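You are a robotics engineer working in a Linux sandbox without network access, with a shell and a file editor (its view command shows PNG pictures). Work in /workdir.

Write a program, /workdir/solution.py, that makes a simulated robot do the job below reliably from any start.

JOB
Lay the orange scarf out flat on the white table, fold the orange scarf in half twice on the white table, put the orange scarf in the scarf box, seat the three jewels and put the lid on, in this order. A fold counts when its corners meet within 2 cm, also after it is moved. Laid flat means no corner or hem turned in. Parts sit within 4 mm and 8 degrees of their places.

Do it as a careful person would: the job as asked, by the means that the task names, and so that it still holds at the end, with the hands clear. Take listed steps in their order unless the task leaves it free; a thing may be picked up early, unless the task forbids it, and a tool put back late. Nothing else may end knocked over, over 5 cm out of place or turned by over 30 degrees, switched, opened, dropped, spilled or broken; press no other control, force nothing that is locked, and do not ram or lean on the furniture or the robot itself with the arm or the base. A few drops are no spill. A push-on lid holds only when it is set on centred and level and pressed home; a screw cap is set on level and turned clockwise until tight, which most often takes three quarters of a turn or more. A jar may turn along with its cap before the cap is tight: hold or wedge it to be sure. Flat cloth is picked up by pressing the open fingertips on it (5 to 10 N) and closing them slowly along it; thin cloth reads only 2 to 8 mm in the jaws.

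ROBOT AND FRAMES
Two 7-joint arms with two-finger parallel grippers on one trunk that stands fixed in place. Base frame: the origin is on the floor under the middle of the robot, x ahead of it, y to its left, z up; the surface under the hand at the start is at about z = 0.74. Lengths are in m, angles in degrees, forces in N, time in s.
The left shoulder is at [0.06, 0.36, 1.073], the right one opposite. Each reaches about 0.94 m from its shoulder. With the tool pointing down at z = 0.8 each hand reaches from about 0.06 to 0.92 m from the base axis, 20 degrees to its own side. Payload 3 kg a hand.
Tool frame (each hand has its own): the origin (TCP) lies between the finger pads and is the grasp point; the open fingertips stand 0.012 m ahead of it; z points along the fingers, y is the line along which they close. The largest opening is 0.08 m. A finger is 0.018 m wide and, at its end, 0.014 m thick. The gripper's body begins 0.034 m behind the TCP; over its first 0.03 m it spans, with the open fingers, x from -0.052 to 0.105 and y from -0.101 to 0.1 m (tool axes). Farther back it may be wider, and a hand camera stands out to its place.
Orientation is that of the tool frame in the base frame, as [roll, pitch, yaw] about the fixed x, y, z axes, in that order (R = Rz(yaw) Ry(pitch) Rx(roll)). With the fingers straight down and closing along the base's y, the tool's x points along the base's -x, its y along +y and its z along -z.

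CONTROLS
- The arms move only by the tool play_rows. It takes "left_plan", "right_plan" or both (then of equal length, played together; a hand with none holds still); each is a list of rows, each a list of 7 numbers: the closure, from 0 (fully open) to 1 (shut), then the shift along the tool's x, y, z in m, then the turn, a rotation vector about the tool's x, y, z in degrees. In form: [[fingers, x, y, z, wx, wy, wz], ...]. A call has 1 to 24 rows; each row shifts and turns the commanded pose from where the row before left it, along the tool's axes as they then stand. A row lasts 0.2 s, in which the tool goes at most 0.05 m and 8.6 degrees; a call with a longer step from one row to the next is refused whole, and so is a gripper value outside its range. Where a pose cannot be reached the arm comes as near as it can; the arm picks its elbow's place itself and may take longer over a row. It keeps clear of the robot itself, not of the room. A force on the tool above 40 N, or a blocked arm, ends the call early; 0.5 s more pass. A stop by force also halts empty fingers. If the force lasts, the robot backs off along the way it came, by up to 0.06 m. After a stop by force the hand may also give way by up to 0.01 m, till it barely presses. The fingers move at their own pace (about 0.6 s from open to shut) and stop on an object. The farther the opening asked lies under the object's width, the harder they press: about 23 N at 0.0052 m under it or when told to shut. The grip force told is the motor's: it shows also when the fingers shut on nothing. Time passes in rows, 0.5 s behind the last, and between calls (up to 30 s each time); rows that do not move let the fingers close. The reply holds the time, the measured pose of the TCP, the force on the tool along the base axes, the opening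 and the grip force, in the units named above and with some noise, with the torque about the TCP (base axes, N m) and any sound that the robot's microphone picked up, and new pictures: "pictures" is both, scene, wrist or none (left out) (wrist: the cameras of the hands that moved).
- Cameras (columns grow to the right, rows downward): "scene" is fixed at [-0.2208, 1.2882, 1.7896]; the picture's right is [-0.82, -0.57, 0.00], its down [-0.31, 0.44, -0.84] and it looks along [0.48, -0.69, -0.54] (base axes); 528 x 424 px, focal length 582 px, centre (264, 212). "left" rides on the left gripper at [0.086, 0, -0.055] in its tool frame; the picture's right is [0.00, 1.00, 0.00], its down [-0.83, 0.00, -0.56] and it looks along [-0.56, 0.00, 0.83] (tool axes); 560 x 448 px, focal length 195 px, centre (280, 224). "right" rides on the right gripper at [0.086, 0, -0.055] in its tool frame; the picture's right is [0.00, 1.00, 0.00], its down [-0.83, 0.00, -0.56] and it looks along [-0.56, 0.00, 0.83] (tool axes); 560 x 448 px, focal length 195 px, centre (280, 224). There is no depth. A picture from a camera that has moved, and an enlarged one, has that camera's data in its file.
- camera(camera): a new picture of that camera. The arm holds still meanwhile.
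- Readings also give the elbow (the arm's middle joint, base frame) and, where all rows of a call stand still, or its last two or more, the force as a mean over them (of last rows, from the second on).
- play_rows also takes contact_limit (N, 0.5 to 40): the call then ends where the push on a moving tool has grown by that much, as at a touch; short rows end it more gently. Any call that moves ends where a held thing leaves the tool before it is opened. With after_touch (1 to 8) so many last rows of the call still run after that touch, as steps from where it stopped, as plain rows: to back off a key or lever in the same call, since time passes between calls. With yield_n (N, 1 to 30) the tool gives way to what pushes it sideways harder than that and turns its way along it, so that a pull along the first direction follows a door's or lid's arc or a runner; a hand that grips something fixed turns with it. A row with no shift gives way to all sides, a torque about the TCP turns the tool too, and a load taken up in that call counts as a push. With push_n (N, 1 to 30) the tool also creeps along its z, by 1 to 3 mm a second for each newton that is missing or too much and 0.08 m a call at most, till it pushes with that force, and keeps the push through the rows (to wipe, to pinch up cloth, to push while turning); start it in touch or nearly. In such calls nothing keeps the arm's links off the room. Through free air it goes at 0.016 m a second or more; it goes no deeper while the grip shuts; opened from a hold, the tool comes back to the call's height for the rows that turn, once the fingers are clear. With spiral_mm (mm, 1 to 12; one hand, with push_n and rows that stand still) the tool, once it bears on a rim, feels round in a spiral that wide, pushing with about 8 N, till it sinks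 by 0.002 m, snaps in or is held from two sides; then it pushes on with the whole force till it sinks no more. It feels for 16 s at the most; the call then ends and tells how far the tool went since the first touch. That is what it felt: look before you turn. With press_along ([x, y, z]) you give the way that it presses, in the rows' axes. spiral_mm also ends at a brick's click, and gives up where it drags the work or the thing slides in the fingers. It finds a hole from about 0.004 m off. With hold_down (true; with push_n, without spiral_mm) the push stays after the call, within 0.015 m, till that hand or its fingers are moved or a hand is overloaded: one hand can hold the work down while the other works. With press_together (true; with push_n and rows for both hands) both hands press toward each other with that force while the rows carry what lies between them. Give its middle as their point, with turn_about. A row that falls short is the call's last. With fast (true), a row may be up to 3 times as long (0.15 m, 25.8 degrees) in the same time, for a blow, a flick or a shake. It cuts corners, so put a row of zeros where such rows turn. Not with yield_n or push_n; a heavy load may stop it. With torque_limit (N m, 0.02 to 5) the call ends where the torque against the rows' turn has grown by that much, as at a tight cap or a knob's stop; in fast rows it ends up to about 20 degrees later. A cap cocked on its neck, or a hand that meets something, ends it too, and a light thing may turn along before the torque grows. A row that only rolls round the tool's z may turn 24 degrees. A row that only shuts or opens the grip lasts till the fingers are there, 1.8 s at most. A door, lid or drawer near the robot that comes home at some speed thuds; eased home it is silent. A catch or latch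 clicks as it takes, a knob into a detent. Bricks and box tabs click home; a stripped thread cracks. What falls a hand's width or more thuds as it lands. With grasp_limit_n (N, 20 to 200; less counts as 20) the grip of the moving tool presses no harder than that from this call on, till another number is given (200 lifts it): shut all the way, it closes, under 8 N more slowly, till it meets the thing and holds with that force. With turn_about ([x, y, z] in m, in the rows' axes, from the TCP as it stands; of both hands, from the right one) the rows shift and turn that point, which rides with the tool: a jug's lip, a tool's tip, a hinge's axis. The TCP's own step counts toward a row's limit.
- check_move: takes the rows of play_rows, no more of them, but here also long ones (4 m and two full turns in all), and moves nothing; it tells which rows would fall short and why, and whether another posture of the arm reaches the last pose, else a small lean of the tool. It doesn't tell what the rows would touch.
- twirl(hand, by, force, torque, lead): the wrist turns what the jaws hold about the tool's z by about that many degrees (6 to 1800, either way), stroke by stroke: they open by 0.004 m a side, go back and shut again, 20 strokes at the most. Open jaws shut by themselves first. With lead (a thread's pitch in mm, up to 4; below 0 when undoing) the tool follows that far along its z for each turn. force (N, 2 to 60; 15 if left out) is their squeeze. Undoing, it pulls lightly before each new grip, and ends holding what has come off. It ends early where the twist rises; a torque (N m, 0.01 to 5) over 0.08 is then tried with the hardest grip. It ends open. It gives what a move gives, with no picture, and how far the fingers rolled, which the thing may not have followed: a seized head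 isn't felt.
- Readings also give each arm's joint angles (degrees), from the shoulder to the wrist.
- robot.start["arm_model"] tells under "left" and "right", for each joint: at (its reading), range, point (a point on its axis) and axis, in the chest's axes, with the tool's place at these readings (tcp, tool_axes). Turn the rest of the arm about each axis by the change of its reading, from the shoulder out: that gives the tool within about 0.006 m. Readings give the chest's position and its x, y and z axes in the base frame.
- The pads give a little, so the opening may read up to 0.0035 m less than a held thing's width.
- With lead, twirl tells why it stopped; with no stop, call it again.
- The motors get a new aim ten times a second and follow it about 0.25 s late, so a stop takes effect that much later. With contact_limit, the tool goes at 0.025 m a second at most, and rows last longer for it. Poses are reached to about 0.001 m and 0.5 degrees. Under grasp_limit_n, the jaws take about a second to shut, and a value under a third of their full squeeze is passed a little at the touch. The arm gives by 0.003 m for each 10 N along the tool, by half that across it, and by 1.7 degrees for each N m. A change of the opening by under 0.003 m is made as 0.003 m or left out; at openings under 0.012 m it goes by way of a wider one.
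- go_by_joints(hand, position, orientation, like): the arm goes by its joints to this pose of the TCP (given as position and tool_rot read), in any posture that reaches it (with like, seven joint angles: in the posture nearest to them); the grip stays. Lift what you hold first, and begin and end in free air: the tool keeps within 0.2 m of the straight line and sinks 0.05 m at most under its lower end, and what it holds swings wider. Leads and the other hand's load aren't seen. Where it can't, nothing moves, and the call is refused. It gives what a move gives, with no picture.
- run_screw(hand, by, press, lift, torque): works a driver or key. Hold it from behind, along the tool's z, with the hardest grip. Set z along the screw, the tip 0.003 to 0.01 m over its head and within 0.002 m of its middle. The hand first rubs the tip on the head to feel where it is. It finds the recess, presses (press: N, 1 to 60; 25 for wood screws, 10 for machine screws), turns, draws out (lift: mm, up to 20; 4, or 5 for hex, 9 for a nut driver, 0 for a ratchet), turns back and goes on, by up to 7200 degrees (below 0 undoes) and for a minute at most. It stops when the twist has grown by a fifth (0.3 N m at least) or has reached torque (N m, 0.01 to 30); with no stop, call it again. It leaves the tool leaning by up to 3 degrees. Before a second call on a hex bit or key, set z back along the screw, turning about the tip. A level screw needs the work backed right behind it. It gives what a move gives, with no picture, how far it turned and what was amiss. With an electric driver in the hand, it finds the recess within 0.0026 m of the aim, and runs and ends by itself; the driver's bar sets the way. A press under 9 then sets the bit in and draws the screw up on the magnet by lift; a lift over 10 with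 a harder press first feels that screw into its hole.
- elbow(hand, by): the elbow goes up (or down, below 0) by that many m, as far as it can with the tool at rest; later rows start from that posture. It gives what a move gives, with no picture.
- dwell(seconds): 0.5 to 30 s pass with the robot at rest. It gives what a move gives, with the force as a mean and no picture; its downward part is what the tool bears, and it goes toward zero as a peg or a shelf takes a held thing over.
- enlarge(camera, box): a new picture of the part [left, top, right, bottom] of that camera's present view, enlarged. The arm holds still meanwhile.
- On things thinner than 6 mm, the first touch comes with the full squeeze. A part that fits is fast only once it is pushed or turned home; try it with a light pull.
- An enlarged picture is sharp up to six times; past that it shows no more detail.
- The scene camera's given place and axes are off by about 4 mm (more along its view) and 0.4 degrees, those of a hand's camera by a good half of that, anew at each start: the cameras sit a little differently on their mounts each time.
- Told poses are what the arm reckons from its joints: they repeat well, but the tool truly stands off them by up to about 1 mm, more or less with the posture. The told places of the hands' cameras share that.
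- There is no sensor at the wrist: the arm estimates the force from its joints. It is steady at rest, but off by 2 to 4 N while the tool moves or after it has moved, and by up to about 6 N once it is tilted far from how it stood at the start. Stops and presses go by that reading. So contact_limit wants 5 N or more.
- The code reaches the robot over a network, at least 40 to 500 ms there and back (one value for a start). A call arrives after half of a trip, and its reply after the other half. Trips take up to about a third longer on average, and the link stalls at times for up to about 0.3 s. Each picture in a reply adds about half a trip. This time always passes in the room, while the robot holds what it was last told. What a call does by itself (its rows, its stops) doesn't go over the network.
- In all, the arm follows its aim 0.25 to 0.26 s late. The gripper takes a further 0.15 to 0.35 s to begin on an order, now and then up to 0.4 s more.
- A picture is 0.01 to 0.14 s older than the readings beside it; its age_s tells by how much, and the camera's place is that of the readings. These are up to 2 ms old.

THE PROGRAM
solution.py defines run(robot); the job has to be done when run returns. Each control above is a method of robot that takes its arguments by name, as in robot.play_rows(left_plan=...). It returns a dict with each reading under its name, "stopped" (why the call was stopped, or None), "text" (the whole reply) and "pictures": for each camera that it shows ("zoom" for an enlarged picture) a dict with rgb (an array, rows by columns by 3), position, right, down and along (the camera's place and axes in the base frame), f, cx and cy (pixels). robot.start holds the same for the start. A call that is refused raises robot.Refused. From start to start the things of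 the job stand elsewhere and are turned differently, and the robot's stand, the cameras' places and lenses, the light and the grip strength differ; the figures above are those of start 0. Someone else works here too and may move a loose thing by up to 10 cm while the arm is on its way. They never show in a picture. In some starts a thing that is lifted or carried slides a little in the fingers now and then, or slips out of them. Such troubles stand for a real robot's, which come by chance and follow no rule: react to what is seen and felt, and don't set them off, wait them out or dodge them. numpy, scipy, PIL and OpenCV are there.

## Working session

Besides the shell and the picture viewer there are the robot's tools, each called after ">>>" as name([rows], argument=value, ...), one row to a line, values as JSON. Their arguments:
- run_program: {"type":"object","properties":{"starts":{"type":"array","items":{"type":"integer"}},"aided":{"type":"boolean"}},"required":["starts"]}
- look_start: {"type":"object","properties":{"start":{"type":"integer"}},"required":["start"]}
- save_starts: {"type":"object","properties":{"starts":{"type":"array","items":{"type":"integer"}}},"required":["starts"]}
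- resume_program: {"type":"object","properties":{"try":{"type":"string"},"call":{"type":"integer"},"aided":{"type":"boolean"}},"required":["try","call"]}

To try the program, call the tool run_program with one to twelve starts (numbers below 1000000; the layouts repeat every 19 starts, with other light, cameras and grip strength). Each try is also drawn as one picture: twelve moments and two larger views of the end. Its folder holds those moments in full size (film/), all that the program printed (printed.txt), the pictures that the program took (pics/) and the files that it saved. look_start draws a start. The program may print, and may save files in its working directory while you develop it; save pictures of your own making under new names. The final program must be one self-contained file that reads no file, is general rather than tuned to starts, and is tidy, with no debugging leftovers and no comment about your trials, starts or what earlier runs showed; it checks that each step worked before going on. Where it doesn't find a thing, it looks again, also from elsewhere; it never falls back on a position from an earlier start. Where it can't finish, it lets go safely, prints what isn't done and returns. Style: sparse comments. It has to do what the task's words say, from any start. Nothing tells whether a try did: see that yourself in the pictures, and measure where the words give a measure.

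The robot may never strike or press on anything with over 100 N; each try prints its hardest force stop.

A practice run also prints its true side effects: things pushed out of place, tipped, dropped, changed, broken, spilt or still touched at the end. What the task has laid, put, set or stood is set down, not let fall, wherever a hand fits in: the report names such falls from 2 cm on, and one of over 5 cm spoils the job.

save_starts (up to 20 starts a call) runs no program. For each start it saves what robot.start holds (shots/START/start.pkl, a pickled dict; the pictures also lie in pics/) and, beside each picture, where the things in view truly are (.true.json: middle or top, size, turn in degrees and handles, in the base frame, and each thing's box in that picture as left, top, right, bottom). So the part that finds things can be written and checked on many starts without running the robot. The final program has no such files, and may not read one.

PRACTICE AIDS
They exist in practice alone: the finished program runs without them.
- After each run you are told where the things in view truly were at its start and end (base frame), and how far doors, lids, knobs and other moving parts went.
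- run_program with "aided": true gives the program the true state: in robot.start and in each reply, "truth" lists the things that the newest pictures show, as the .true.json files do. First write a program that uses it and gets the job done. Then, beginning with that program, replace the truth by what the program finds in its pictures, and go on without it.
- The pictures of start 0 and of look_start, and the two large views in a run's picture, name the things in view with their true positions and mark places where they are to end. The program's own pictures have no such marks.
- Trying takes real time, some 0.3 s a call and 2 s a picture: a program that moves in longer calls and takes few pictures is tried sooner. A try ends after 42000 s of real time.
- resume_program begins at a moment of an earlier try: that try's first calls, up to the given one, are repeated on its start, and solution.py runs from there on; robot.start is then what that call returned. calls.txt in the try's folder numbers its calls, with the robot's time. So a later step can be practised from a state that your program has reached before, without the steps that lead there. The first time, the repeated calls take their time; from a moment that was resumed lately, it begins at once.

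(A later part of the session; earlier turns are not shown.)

>>> run_program(starts=[0,5,7,8,11,13,14,17], aided=true)

```text
start 0: the program crashed; ended at 109 s after 41 calls; force stops 0; side effects: none; picture: runs/033_start0/film.png
truly, at the start (base frame, m): orange scarf middle [0.652, 0.003, 0.756], its own corners [[0.654, 0.109, 0.741], [0.726, 0.046, 0.741], [0.629, -0.033, 0.773], [0.673, 0.074, 0.767]], 25% lying open; white table top [0.685, 0.04, 0.74], turned 0.0 degrees; scarf box inside top [0.602, 0.358, 0.744], turned -65.0 degrees; scarf box middle [0.614, 0.333, 0.763], turned -155.0 degrees; scarf box lid middle [0.762, -0.361, 0.761], turned 109.0 degrees; scarf ring middle [0.499, -0.017, 0.752], turned -67.0 degrees; round brooch middle [0.484, -0.106, 0.749], turned -86.0 degrees; square brooch middle [0.507, -0.329, 0.749], turned 110.0 degrees
truly, at the end (base frame, m): orange scarf middle [0.652, 0.003, 0.756], its own corners [[0.654, 0.109, 0.741], [0.726, 0.046, 0.741], [0.629, -0.033, 0.773], [0.673, 0.074, 0.767]], 25% lying open; white table top [0.685, 0.04, 0.74], turned 0.0 degrees; scarf box inside top [0.602, 0.358, 0.744], turned -65.0 degrees; scarf box middle [0.614, 0.333, 0.763], turned -155.0 degrees; scarf box lid middle [0.762, -0.361, 0.761], turned 109.0 degrees; scarf ring middle [0.499, -0.017, 0.752], turned -67.0 degrees; round brooch middle [0.484, -0.106, 0.749], turned -86.0 degrees
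Traceback (most recent call last):
  File "solution.py", line 1400, in run
    rig.park('right'); rig.travel('left', (0.49, lane), 1.13, 0); D.log('END')
    ~~~~~~~~^^^^^^^^^
  File "solution.py", line 568, in park
    self.play(*([low] if low else []), goal)
    ~~~~~~~~~^^^^^^^^^^^^^^^^^^^^^^^^^^^^^^^
  File "solution.py", line 1387, in safe
    r = play(*legs, **k)
  File "solution.py", line 513, in play
    raise Trouble('a hand did not reach its pose')
<run_path>.Trouble: a hand did not reach its pose

start 5: the program crashed; ended at 115 s after 41 calls; force stops 0; side effects: none; picture: runs/033_start5/film.png
truly, at the start (base frame, m): orange scarf middle [0.629, -0.106, 0.763], its own corners [[0.613, 0.015, 0.741], [0.693, -0.059, 0.746], [0.597, -0.141, 0.752], [0.646, -0.048, 0.783]], 21% lying open; white table top [0.685, -0.01, 0.74], turned 0.0 degrees; scarf box inside top [0.725, 0.383, 0.744], turned -68.0 degrees; scarf box middle [0.736, 0.357, 0.763], turned -158.0 degrees; scarf box lid middle [0.683, -0.386, 0.761], turned -25.0 degrees; scarf ring middle [0.479, -0.114, 0.752], turned 82.0 degrees; round brooch middle [0.454, -0.557, 0.749], turned -5.0 degrees; square brooch middle [0.468, -0.266, 0.749], turned 56.0 degrees
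truly, at the end (base frame, m): orange scarf middle [0.629, -0.106, 0.763], its own corners [[0.613, 0.015, 0.741], [0.693, -0.059, 0.746], [0.597, -0.141, 0.752], [0.646, -0.048, 0.783]], 21% lying open; white table top [0.685, -0.01, 0.74], turned 0.0 degrees; scarf box inside top [0.725, 0.383, 0.744], turned -68.0 degrees; scarf box middle [0.736, 0.357, 0.763], turned -158.0 degrees; scarf box lid middle [0.683, -0.386, 0.761], turned -25.0 degrees; scarf ring middle [0.479, -0.114, 0.752], turned 82.0 degrees; round brooch middle [0.454, -0.557, 0.749], turned -5.0 degrees; square brooch middle [0.468, -0.266, 0.749], turned 56.0 degrees
Traceback (most recent call last):
  File "solution.py", line 1400, in run
    rig.park('right'); rig.travel('left', (0.49, lane), 1.13, 0); D.log('END')
    ~~~~~~~~^^^^^^^^^
  File "solution.py", line 568, in park
    self.play(*([low] if low else []), goal)
    ~~~~~~~~~^^^^^^^^^^^^^^^^^^^^^^^^^^^^^^^
  File "solution.py", line 1387, in safe
    r = play(*legs, **k)
  File "solution.py", line 513, in play
    raise Trouble('a hand did not reach its pose')
<run_path>.Trouble: a hand did not reach its pose

start 7: the program crashed; ended at 119 s after 45 calls; force stops 0; side effects: none; picture: runs/033_start7/film.png
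truly, at the start (base frame, m): orange scarf middle [0.616, 0.0, 0.763], its own corners [[0.624, 0.125, 0.741], [0.702, 0.049, 0.741], [0.566, -0.035, 0.75], [0.618, 0.042, 0.793]], 20% lying open; white table top [0.685, 0.04, 0.74], turned 0.0 degrees; scarf box inside top [0.66, 0.328, 0.744], turned 23.0 degrees; scarf box middle [0.686, 0.339, 0.763], turned -67.0 degrees; scarf box lid middle [0.763, -0.255, 0.761], turned 80.0 degrees; scarf ring middle [0.782, 0.023, 0.752], turned -125.0 degrees; round brooch middle [0.515, -0.177, 0.749], turned -75.0 degrees; square brooch middle [0.475, -0.343, 0.749], turned -76.0 degrees
truly, at the end (base frame, m): orange scarf middle [0.616, 0.0, 0.763], its own corners [[0.624, 0.125, 0.741], [0.702, 0.049, 0.741], [0.566, -0.035, 0.75], [0.618, 0.042, 0.793]], 20% lying open; white table top [0.685, 0.04, 0.74], turned 0.0 degrees; scarf box inside top [0.66, 0.328, 0.744], turned 23.0 degrees; scarf box middle [0.686, 0.339, 0.763], turned -67.0 degrees; scarf box lid middle [0.763, -0.255, 0.761], turned 80.0 degrees; scarf ring middle [0.782, 0.023, 0.752], turned -125.0 degrees; round brooch middle [0.462, -0.194, 0.749], turned -74.0 degrees; square brooch middle [0.475, -0.343, 0.749], turned -76.0 degrees
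Traceback (most recent call last):
  File "solution.py", line 1400, in run
    rig.park('right'); rig.travel('left', (0.49, lane), 1.13, 0); D.log('END')
    ~~~~~~~~^^^^^^^^^
  File "solution.py", line 568, in park
    self.play(*([low] if low else []), goal)
    ~~~~~~~~~^^^^^^^^^^^^^^^^^^^^^^^^^^^^^^^
  File "solution.py", line 1387, in safe
    r = play(*legs, **k)
  File "solution.py", line 513, in play
    raise Trouble('a hand did not reach its pose')
<run_path>.Trouble: a hand did not reach its pose

start 8: the program crashed; ended at 116 s after 41 calls; force stops 0; side effects: none; picture: runs/033_start8/film.png
truly, at the start (base frame, m): orange scarf middle [0.64, 0.104, 0.762], its own corners [[0.628, 0.217, 0.741], [0.707, 0.137, 0.741], [0.609, 0.08, 0.776], [0.607, 0.17, 0.79]], 21% lying open; white table top [0.685, 0.14, 0.74], turned 0.0 degrees; scarf box inside top [0.708, 0.476, 0.744], turned -74.0 degrees; scarf box middle [0.716, 0.449, 0.763], turned -164.0 degrees; scarf box lid middle [0.675, -0.205, 0.761], turned -90.0 degrees; scarf ring middle [0.482, -0.028, 0.752], turned -168.0 degrees; round brooch middle [0.582, -0.357, 0.749], turned -178.0 degrees; square brooch middle [0.463, -0.232, 0.749], turned -35.0 degrees
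truly, at the end (base frame, m): orange scarf middle [0.64, 0.104, 0.762], its own corners [[0.628, 0.217, 0.741], [0.707, 0.137, 0.741], [0.609, 0.08, 0.776], [0.607, 0.17, 0.79]], 21% lying open; white table top [0.685, 0.14, 0.74], turned 0.0 degrees; scarf box inside top [0.708, 0.476, 0.744], turned -74.0 degrees; scarf box middle [0.716, 0.449, 0.763], turned -164.0 degrees; scarf box lid middle [0.675, -0.205, 0.761], turned -90.0 degrees; scarf ring middle [0.482, -0.028, 0.752], turned -168.0 degrees
Traceback (most recent call last):
  File "solution.py", line 1400, in run
    rig.park('right'); rig.travel('left', (0.49, lane), 1.13, 0); D.log('END')
    ~~~~~~~~^^^^^^^^^
  File "solution.py", line 568, in park
    self.play(*([low] if low else []), goal)
    ~~~~~~~~~^^^^^^^^^^^^^^^^^^^^^^^^^^^^^^^
  File "solution.py", line 1387, in safe
    r = play(*legs, **k)
  File "solution.py", line 513, in play
    raise Trouble('a hand did not reach its pose')
<run_path>.Trouble: a hand did not reach its pose

start 11: the program crashed; ended at 117 s after 42 calls; force stops 0; side effects: none; picture: runs/033_start11/film.png
truly, at the start (base frame, m): orange scarf middle [0.616, 0.0, 0.763], its own corners [[0.624, 0.125, 0.741], [0.702, 0.049, 0.741], [0.566, -0.035, 0.75], [0.618, 0.042, 0.793]], 20% lying open; white table top [0.685, 0.04, 0.74], turned 0.0 degrees; scarf box inside top [0.755, 0.299, 0.744], turned 159.0 degrees; scarf box middle [0.729, 0.309, 0.763], turned 69.0 degrees; scarf box lid middle [0.637, -0.392, 0.761], turned 172.0 degrees; scarf ring middle [0.507, -0.147, 0.752], turned -154.0 degrees; round brooch middle [0.461, -0.45, 0.749], turned -79.0 degrees; square brooch middle [0.46, -0.202, 0.749], turned 79.0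 degrees
truly, at the end (base frame, m): orange scarf middle [0.616, 0.0, 0.763], its own corners [[0.624, 0.125, 0.741], [0.702, 0.049, 0.741], [0.566, -0.035, 0.75], [0.618, 0.042, 0.793]], 20% lying open; white table top [0.685, 0.04, 0.74], turned 0.0 degrees; scarf box inside top [0.755, 0.299, 0.744], turned 159.0 degrees; scarf box middle [0.729, 0.309, 0.763], turned 69.0 degrees; scarf box lid middle [0.637, -0.392, 0.761], turned 172.0 degrees; scarf ring middle [0.507, -0.147, 0.752], turned -154.0 degrees; round brooch middle [0.461, -0.45, 0.749], turned -79.0 degrees; square brooch middle [0.46, -0.202, 0.749], turned 79.0 degrees
Traceback (most recent call last):
  File "solution.py", line 1400, in run
    rig.park('right'); rig.travel('left', (0.49, lane), 1.13, 0); D.log('END')
    ~~~~~~~~^^^^^^^^^
  File "solution.py", line 568, in park
    self.play(*([low] if low else []), goal)
    ~~~~~~~~~^^^^^^^^^^^^^^^^^^^^^^^^^^^^^^^
  File "solution.py", line 1387, in safe
    r = play(*legs, **k)
  File "solution.py", line 513, in play
    raise Trouble('a hand did not reach its pose')
<run_path>.Trouble: a hand did not reach its pose

start 13: the program crashed; ended at 133 s after 44 calls; force stops 0; side effects: none; picture: runs/033_start13/film.png
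truly, at the start (base frame, m): orange scarf middle [0.664, -0.002, 0.761], its own corners [[0.662, 0.105, 0.741], [0.753, 0.035, 0.741], [0.572, -0.147, 0.741], [0.681, 0.059, 0.8]], 21% lying open; white table top [0.685, 0.04, 0.74], turned 0.0 degrees; scarf box inside top [0.714, 0.354, 0.744], turned 110.0 degrees; scarf box middle [0.704, 0.38, 0.763], turned 20.0 degrees; scarf box lid middle [0.723, -0.319, 0.761], turned -142.0 degrees; scarf ring middle [0.47, -0.285, 0.752], turned 46.0 degrees; round brooch middle [0.471, 0.092, 0.749], turned 144.0 degrees; square brooch middle [0.495, -0.361, 0.749], turned -63.0 degrees
truly, at the end (base frame, m): orange scarf middle [0.664, -0.002, 0.761], its own corners [[0.662, 0.105, 0.741], [0.753, 0.035, 0.741], [0.572, -0.147, 0.741], [0.681, 0.059, 0.8]], 21% lying open; white table top [0.685, 0.04, 0.74], turned 0.0 degrees; scarf box inside top [0.714, 0.354, 0.744], turned 110.0 degrees; scarf box middle [0.704, 0.38, 0.763], turned 20.0 degrees; scarf box lid middle [0.723, -0.319, 0.761], turned -142.0 degrees; round brooch middle [0.471, 0.092, 0.749], turned 144.0 degrees
Traceback (most recent call last):
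  File "solution.py", line 1400, in run
    rig.park('right'); rig.travel('left', (0.49, lane), 1.13, 0); D.log('END')
    ~~~~~~~~^^^^^^^^^
  File "solution.py", line 568, in park
    self.play(*([low] if low else []), goal)
    ~~~~~~~~~^^^^^^^^^^^^^^^^^^^^^^^^^^^^^^^
  File "solution.py", line 1387, in safe
    r = play(*legs, **k)
  File "solution.py", line 513, in play
    raise Trouble('a hand did not reach its pose')
<run_path>.Trouble: a hand did not reach its pose

start 14: the program crashed; ended at 133 s after 46 calls; force stops 0; side effects: none; picture: runs/033_start14/film.png
truly, at the start (base frame, m): orange scarf middle [0.616, 0.0, 0.763], its own corners [[0.624, 0.125, 0.741], [0.702, 0.049, 0.741], [0.566, -0.035, 0.75], [0.618, 0.042, 0.793]], 20% lying open; white table top [0.685, 0.04, 0.74], turned 0.0 degrees; scarf box inside top [0.653, 0.327, 0.744], turned 78.0 degrees; scarf box middle [0.658, 0.355, 0.763], turned -12.0 degrees; scarf box lid middle [0.684, -0.401, 0.761], turned 107.0 degrees; scarf ring middle [0.5, -0.076, 0.752], turned -1.0 degrees; round brooch middle [0.466, -0.394, 0.749], turned 135.0 degrees; square brooch middle [0.558, -0.163, 0.749], turned 65.0 degrees
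truly, at the end (base frame, m): orange scarf middle [0.616, 0.0, 0.763], its own corners [[0.624, 0.125, 0.741], [0.702, 0.049, 0.741], [0.566, -0.035, 0.75], [0.618, 0.042, 0.793]], 20% lying open; white table top [0.685, 0.04, 0.74], turned 0.0 degrees; scarf box inside top [0.706, 0.298, 0.744], turned 78.0 degrees; scarf box middle [0.712, 0.325, 0.763], turned -12.0 degrees; scarf box lid middle [0.684, -0.401, 0.761], turned 107.0 degrees; scarf ring middle [0.5, -0.076, 0.752], turned -1.0 degrees; round brooch middle [0.466, -0.394, 0.749], turned 135.0 degrees; square brooch middle [0.558, -0.163, 0.749], turned 65.0 degrees
Traceback (most recent call last):
  File "solution.py", line 1400, in run
    rig.park('right'); rig.travel('left', (0.49, lane), 1.13, 0); D.log('END')
    ~~~~~~~~^^^^^^^^^
  File "solution.py", line 568, in park
    self.play(*([low] if low else []), goal)
    ~~~~~~~~~^^^^^^^^^^^^^^^^^^^^^^^^^^^^^^^
  File "solution.py", line 1387, in safe
    r = play(*legs, **k)
  File "solution.py", line 513, in play
    raise Trouble('a hand did not reach its pose')
<run_path>.Trouble: a hand did not reach its pose

start 17: the program crashed; ended at 114 s after 42 calls; force stops 0; side effects: none; picture: runs/033_start17/film.png
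truly, at the start (base frame, m): orange scarf middle [0.565, -0.026, 0.759], its own corners [[0.608, 0.077, 0.741], [0.654, -0.004, 0.741], [0.517, -0.048, 0.771], [0.578, 0.024, 0.774]], 20% lying open; white table top [0.685, -0.06, 0.74], turned 0.0 degrees; scarf box inside top [0.743, 0.292, 0.744], turned -71.0 degrees; scarf box middle [0.752, 0.266, 0.763], turned -161.0 degrees; scarf box lid middle [0.754, -0.402, 0.761], turned 89.0 degrees; scarf ring middle [0.487, -0.216, 0.752], turned 30.0 degrees; round brooch middle [0.511, -0.282, 0.749], turned -122.0 degrees; square brooch middle [0.496, -0.482, 0.749], turned 162.0 degrees
truly, at the end (base frame, m): orange scarf middle [0.565, -0.026, 0.759], its own corners [[0.608, 0.077, 0.741], [0.654, -0.004, 0.741], [0.517, -0.048, 0.771], [0.578, 0.024, 0.774]], 20% lying open; white table top [0.685, -0.06, 0.74], turned 0.0 degrees; scarf box inside top [0.743, 0.292, 0.744], turned -71.0 degrees; scarf box middle [0.752, 0.266, 0.763], turned -161.0 degrees; scarf box lid middle [0.754, -0.402, 0.761], turned 89.0 degrees; scarf ring middle [0.487, -0.216, 0.752], turned 30.0 degrees; round brooch middle [0.511, -0.282, 0.749], turned -122.0 degrees; square brooch middle [0.496, -0.482, 0.749], turned 162.0 degrees
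Traceback (most recent call last):
  File "solution.py", line 1400, in run
    rig.park('right'); rig.travel('left', (0.49, lane), 1.13, 0); D.log('END')
    ~~~~~~~~^^^^^^^^^
  File "solution.py", line 568, in park
    self.play(*([low] if low else []), goal)
    ~~~~~~~~~^^^^^^^^^^^^^^^^^^^^^^^^^^^^^^^
  File "solution.py", line 1387, in safe
    r = play(*legs, **k)
  File "solution.py", line 513, in play
    raise Trouble('a hand did not reach its pose')
<run_path>.Trouble: a hand did not reach its pose
```

```bash
cd /workdir; ls; ls src dev; wc -l src/*; cat src/e_probe.py
```

```text
__pycache__
build.sh
dev
exp
old
pics
runs
shots
solution.py
src
start0
dev:
apex.py
c1.py
c2.py
cor.py
e1.py
e10.py
e2.py
e3.py
e4.py
e5.py
e6.py
e7.py
e8.py
e9.py
feas.py
flat.py
ik.py
ik2.py
ik3.py
lay.py
lg.sh
lib0.py
lib1.py
m1.py
mock.py
mont.py
s.py
t1.py
t2.py
t3.py
t4.py
t5.py
t6.py
t7.py
t8.py
tag.py
top.py
v.py
v1.py
v2.py
v3.py
v4.py
v5.py
vis.py

src:
a_base.py
b_rig.py
c_table.py
d_scarf.py
dev.py
e_probe.py
  381 src/a_base.py
  168 src/b_rig.py
  388 src/c_table.py
  406 src/d_scarf.py
   34 src/dev.py
   23 src/e_probe.py
 1400 total


def run(robot):
    lane, D.tilt, D.elbow = {0: (-0.14, 48, 0), 5: (-0.08, 48, 0), 7: (0.0, 48, 0), 8: (0.07, 48, 0), 11: (-0.14, 55, 1), 13: (-0.08, 55, 1), 14: (0.0, 55, 1), 17: (0.07, 55, 1)}[D.start % 19]
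    rig = Rig(robot); bench = Bench(rig); bench.edge = 0.371; scarf = Scarf(rig, bench); scarf.lane = lane
    play = rig.play
    def safe(*legs, **k):
        legs = [{h: dict(v, z=0.835) if h in HANDS and v.get('z', 1) < 0.835 and v.get('xy', [v.get('x', rig.pose[h][0])])[0] > 0.405 else v for h, v in leg.items()} for leg in legs]
        k.pop('push_n', None)
        r = play(*legs, **k)
        D.log('  ', sys._getframe(1).f_code.co_name, *[(rig.pose[h][:3] * 100).astype(int).tolist() + np.array(rig.joints[h]).astype(int).tolist() for h in HANDS])
        return r
    rig.play = safe; rig.look = lambda *a, **k: None; scarf.holds = lambda h: True
    def pinch(spots, *a):
        rig.play({h: dict(s, z=0.84, gap=0) for h, s in spots.items()}, {'rows': 20}); return True
    scarf.pinch = pinch
    rect = lambda x, sx: Sheet(Frame((0.371 + x, lane)).grid((sx, 0.35), 0.001).reshape(-1, 2))
    for step, sheet in ((scarf.lay_again, rect(0.21, 0.35)), (scarf.first_fold, rect(0.21, 0.35)), (scarf.second_fold, rect(0.078, 0.157))):
        try:
            rig.park('right'); rig.travel('left', (0.49, lane), 1.13, 0); D.log('STEP', step.__name__, lane)
            step(sheet)
        except Trouble as t: D.trouble(t, rig)
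    rig.park('right'); rig.travel('left', (0.49, lane), 1.13, 0); D.log('END')
```

```bash
cd /workdir; cat src/b_rig.py
```

```text
# ---------------------------------------------------------------- arms

class Rig:
    """Moves the hands and takes pictures.

    A pose is x, y, z, yaw, lean, roll and the gap of the jaws. With the three angles at zero the
    fingers point down and the camera is on the robot's side; lean tips the hand over its camera.
    """

    KEYS = ('x', 'y', 'z', 'yaw', 'lean', 'roll', 'gap')

    def __init__(self, robot):
        self.robot = robot
        self.pose, self.axes, self.width, self.joints, self.white = {}, {}, {}, {}, {}
        self.mount = {hand: np.zeros(6) for hand in HANDS}
        self.read(robot.start)
        if not self.pose: self.read(robot.dwell(seconds=0.5))  #D
        self.gap = dict(self.width)
        self.gap = {h: 0 if w < 0.01 else w for h, w in self.width.items()}  #D

    def read(self, reply):
        D.reply(reply)  #D
        for hand in HANDS:
            if hand + '_position' not in reply: continue  #D
            position = np.array(reply[hand + '_position'], float)
            turn = Rotation.from_euler('xyz', reply[hand + '_tool_rot'], degrees=True)
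            yaw, roll, pitch = turn.as_euler('ZXY', degrees=True)
            before = self.pose[hand][3] if hand in self.pose else easy_yaw(hand, position)
            self.pose[hand] = np.array([*position, nearest(yaw, before), 180 - pitch % 360, roll])
            self.axes[hand] = turn.as_matrix()
            self.width[hand], self.joints[hand] = reply[hand + '_grip_width'], reply[hand + '_joint angles']
        return reply

    def changed(self, pose, target):
        pose = pose.copy()
        for key, value in target.items():
            pose[slice(2) if key == 'xy' else self.KEYS.index(key)] = value
        return pose

    def plan(self, legs):
        hands = [hand for hand in HANDS if any(hand in leg for leg in legs)]
        now = {hand: np.append(self.pose[hand], self.gap[hand]) for hand in hands}
        axes = dict(self.axes)
        rows, poses = {hand: [] for hand in hands}, {hand: [] for hand in hands}
        for leg in legs:
            change, count = {}, leg.get('rows', 1)
            for hand in hands:
                change[hand] = move = self.changed(now[hand], leg.get(hand, {})) - now[hand]
                count = max(count, np.linalg.norm(move[:3]) / leg.get('step', 0.048),
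                            np.hypot(abs(move[3]) + abs(move[5]), move[4]) / 8.3)
            count = int(np.ceil(count - 1e-6))
            for hand in hands:
                for _ in range(count):
                    now[hand] = now[hand] + change[hand] / count
                    turned = tool_axes(now[hand])
                    shift = axes[hand].T @ change[hand][:3] / count
                    turn = Rotation.from_matrix(axes[hand].T @ turned).as_rotvec(degrees=True)
                    rows[hand].append([float(v) for v in (np.clip(1 - now[hand][6] / OPEN, 0, 1), *shift, *turn)])
                    poses[hand].append(now[hand])
                    axes[hand] = turned
        return rows, poses

    def send(self, rows, goals, **options):
        try:
            reply = self.robot.play_rows(**{f'{hand}_plan': plan for hand, plan in rows.items()}, **options)
        except self.robot.Refused as refusal:
            raise Trouble(f'a move was refused ({refusal})') from refusal
        for hand, goal in goals.items():
            self.pose[hand][3] = (self.pose[hand][3] + goal[3]) / 2  # the yaw is counted on through a half turn
            self.gap[hand] = round(max(goal[6], 0.0), 5)
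        return self.read(reply)['stopped']

    def off_by(self, goals):
        errors = np.abs([self.pose[hand] - goal[:6] for hand, goal in goals.items()])
        return max(errors[:, :3].max(), errors[:, 3:].max() / 400)

    def play(self, *legs, **options):
        """Plays legs of the form {hand: {key: value}, 'step': m a row, 'rows': at least so many}.

        With options a stop is an outcome and is returned; without, a stop or a missed pose is a Trouble.
        """
        rows, poses = self.plan(legs)
        total = len(next(iter(rows.values())))
        for first in range(0, total, 24):
            last = min(first + 24, total) - 1
            goals = {hand: poses[hand][last] for hand in rows}
            stopped = self.send({hand: plan[first:last + 1] for hand, plan in rows.items()}, goals, **options)
            if not stopped and 'push_n' not in options and 0.008 < self.off_by(goals) < 0.04:
                rest, _ = self.plan([{hand: dict(zip(self.KEYS, goal)) for hand, goal in goals.items()}])
                stopped = self.send(rest, goals, **options)
            if stopped and options:
                return stopped
            if stopped:
                raise Trouble(stopped)
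            if 'push_n' not in options and self.off_by(goals) > 0.012:
                raise Trouble('a hand did not reach its pose')
        return None

    def go(self, hand, **target):
        self.play({hand: target})

    def rise(self, hand, z):
        if self.pose[hand][2] < z - 0.005:
            self.go(hand, z=z)

    def swing(self, hand, like, **target):
        """Takes a hand by its joints through the air to a pose, in the posture nearest the given one."""
        goal = self.changed(np.append(self.pose[hand], self.gap[hand]), target)
        turn = Rotation.from_matrix(tool_axes(goal)).as_euler('xyz', degrees=True)
        before = self.joints[hand]  #D
        try:
            reply = self.robot.go_by_joints(hand=hand, position=goal[:3].tolist(), orientation=turn.tolist(),
                                            like=[float(angle) for angle in like])
        except self.robot.Refused as refusal:
            raise Trouble(f'the {hand} arm could not change its posture ({refusal})') from refusal
        self.pose[hand][3] = goal[3]
        if self.read(reply)['stopped']:
            raise Trouble(reply['stopped'])
        D.log('swing', hand, np.array(before).astype(int), np.array(self.joints[hand]).astype(int))  #D

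    def twisted(self, hand):
        """Whether the elbow has swung far round or the wrist has flipped over."""
        joints = self.joints[hand]
        return abs(joints[0] + SIDE[hand] * heading(self.pose[hand][:2] - shoulder(hand))) > 70 or abs(joints[4]) > 80

    def untwist(self, hand):
        """Brings an arm with an empty hand back to its ordinary posture, high over the table's edge."""
        if not self.twisted(hand):
            return
        x, y, z = self.pose[hand][:3]
        try:
            self.play(*[{hand: leg} for leg in (dict(z=0.87), dict(x=max(x, 0.5), z=0.96)) if leg['z'] > z] or [{hand: {}}])
        except Trouble:
            if self.pose[hand][2] < 0.87:
                raise
        self.swing(hand, [0, 0, 0, 140, 0, 55, 0], xy=(0.52, 0.34 * SIDE[hand]), z=1.05, yaw=0, lean=0, roll=0)

    def travel(self, hand, xy, z, yaw, gap=OPEN):
        """Takes an empty hand over the things on the table to a pose."""
        self.untwist(hand)
        legs = [{hand: dict(z=0.87)}] if self.pose[hand][2] < 0.86 else []
        self.play(*legs, {hand: dict(within_reach(hand, xy, z, yaw), gap=gap)})

    def park(self, *hands):
        for hand in hands:
            self.untwist(hand)
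        goal = {hand: dict(xy=(0.36, 0.6 * SIDE[hand]), z=1.05, yaw=0, lean=0, roll=0, gap=OPEN) for hand in hands
                if span(self.pose[hand], (0.36, 0.6 * SIDE[hand])) > 0.02}
        low = {hand: dict(z=0.9) for hand in goal if self.pose[hand][2] < 0.87}
        if goal:
            self.play(*([low] if low else []), goal)

    def look(self, hand, box=WIDE, around=None, radius=0.0):
        """An enlarged picture of a part of the hand camera's view, or of a ball round a point."""
        if around is not None:
            local = self.axes[hand].T @ (around - self.pose[hand][:3]) - (CAMERA_OFFSET, 0, -0.055)
            right, down, along = local[1], local @ (-0.83, 0, -0.56), local @ (-0.56, 0, 0.83)
            half = np.clip(230 * radius / along, 40, 224) * np.array([1.25, 1.0])
            middle = np.clip(np.array([280, 224]) + 195 * np.array([right, down]) / along, half, (560, 448) - half)
            box = (*(middle - half), *(middle + half))
        picture = self.robot.enlarge(camera=hand, box=[int(v) for v in box])
        D.picture(picture, hand, self)  #D
        picture = picture['pictures']['zoom']
        if hand not in self.white:
            self.white[hand] = table_white(picture)
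        return View(picture, self.white[hand], self.mount[hand])
```

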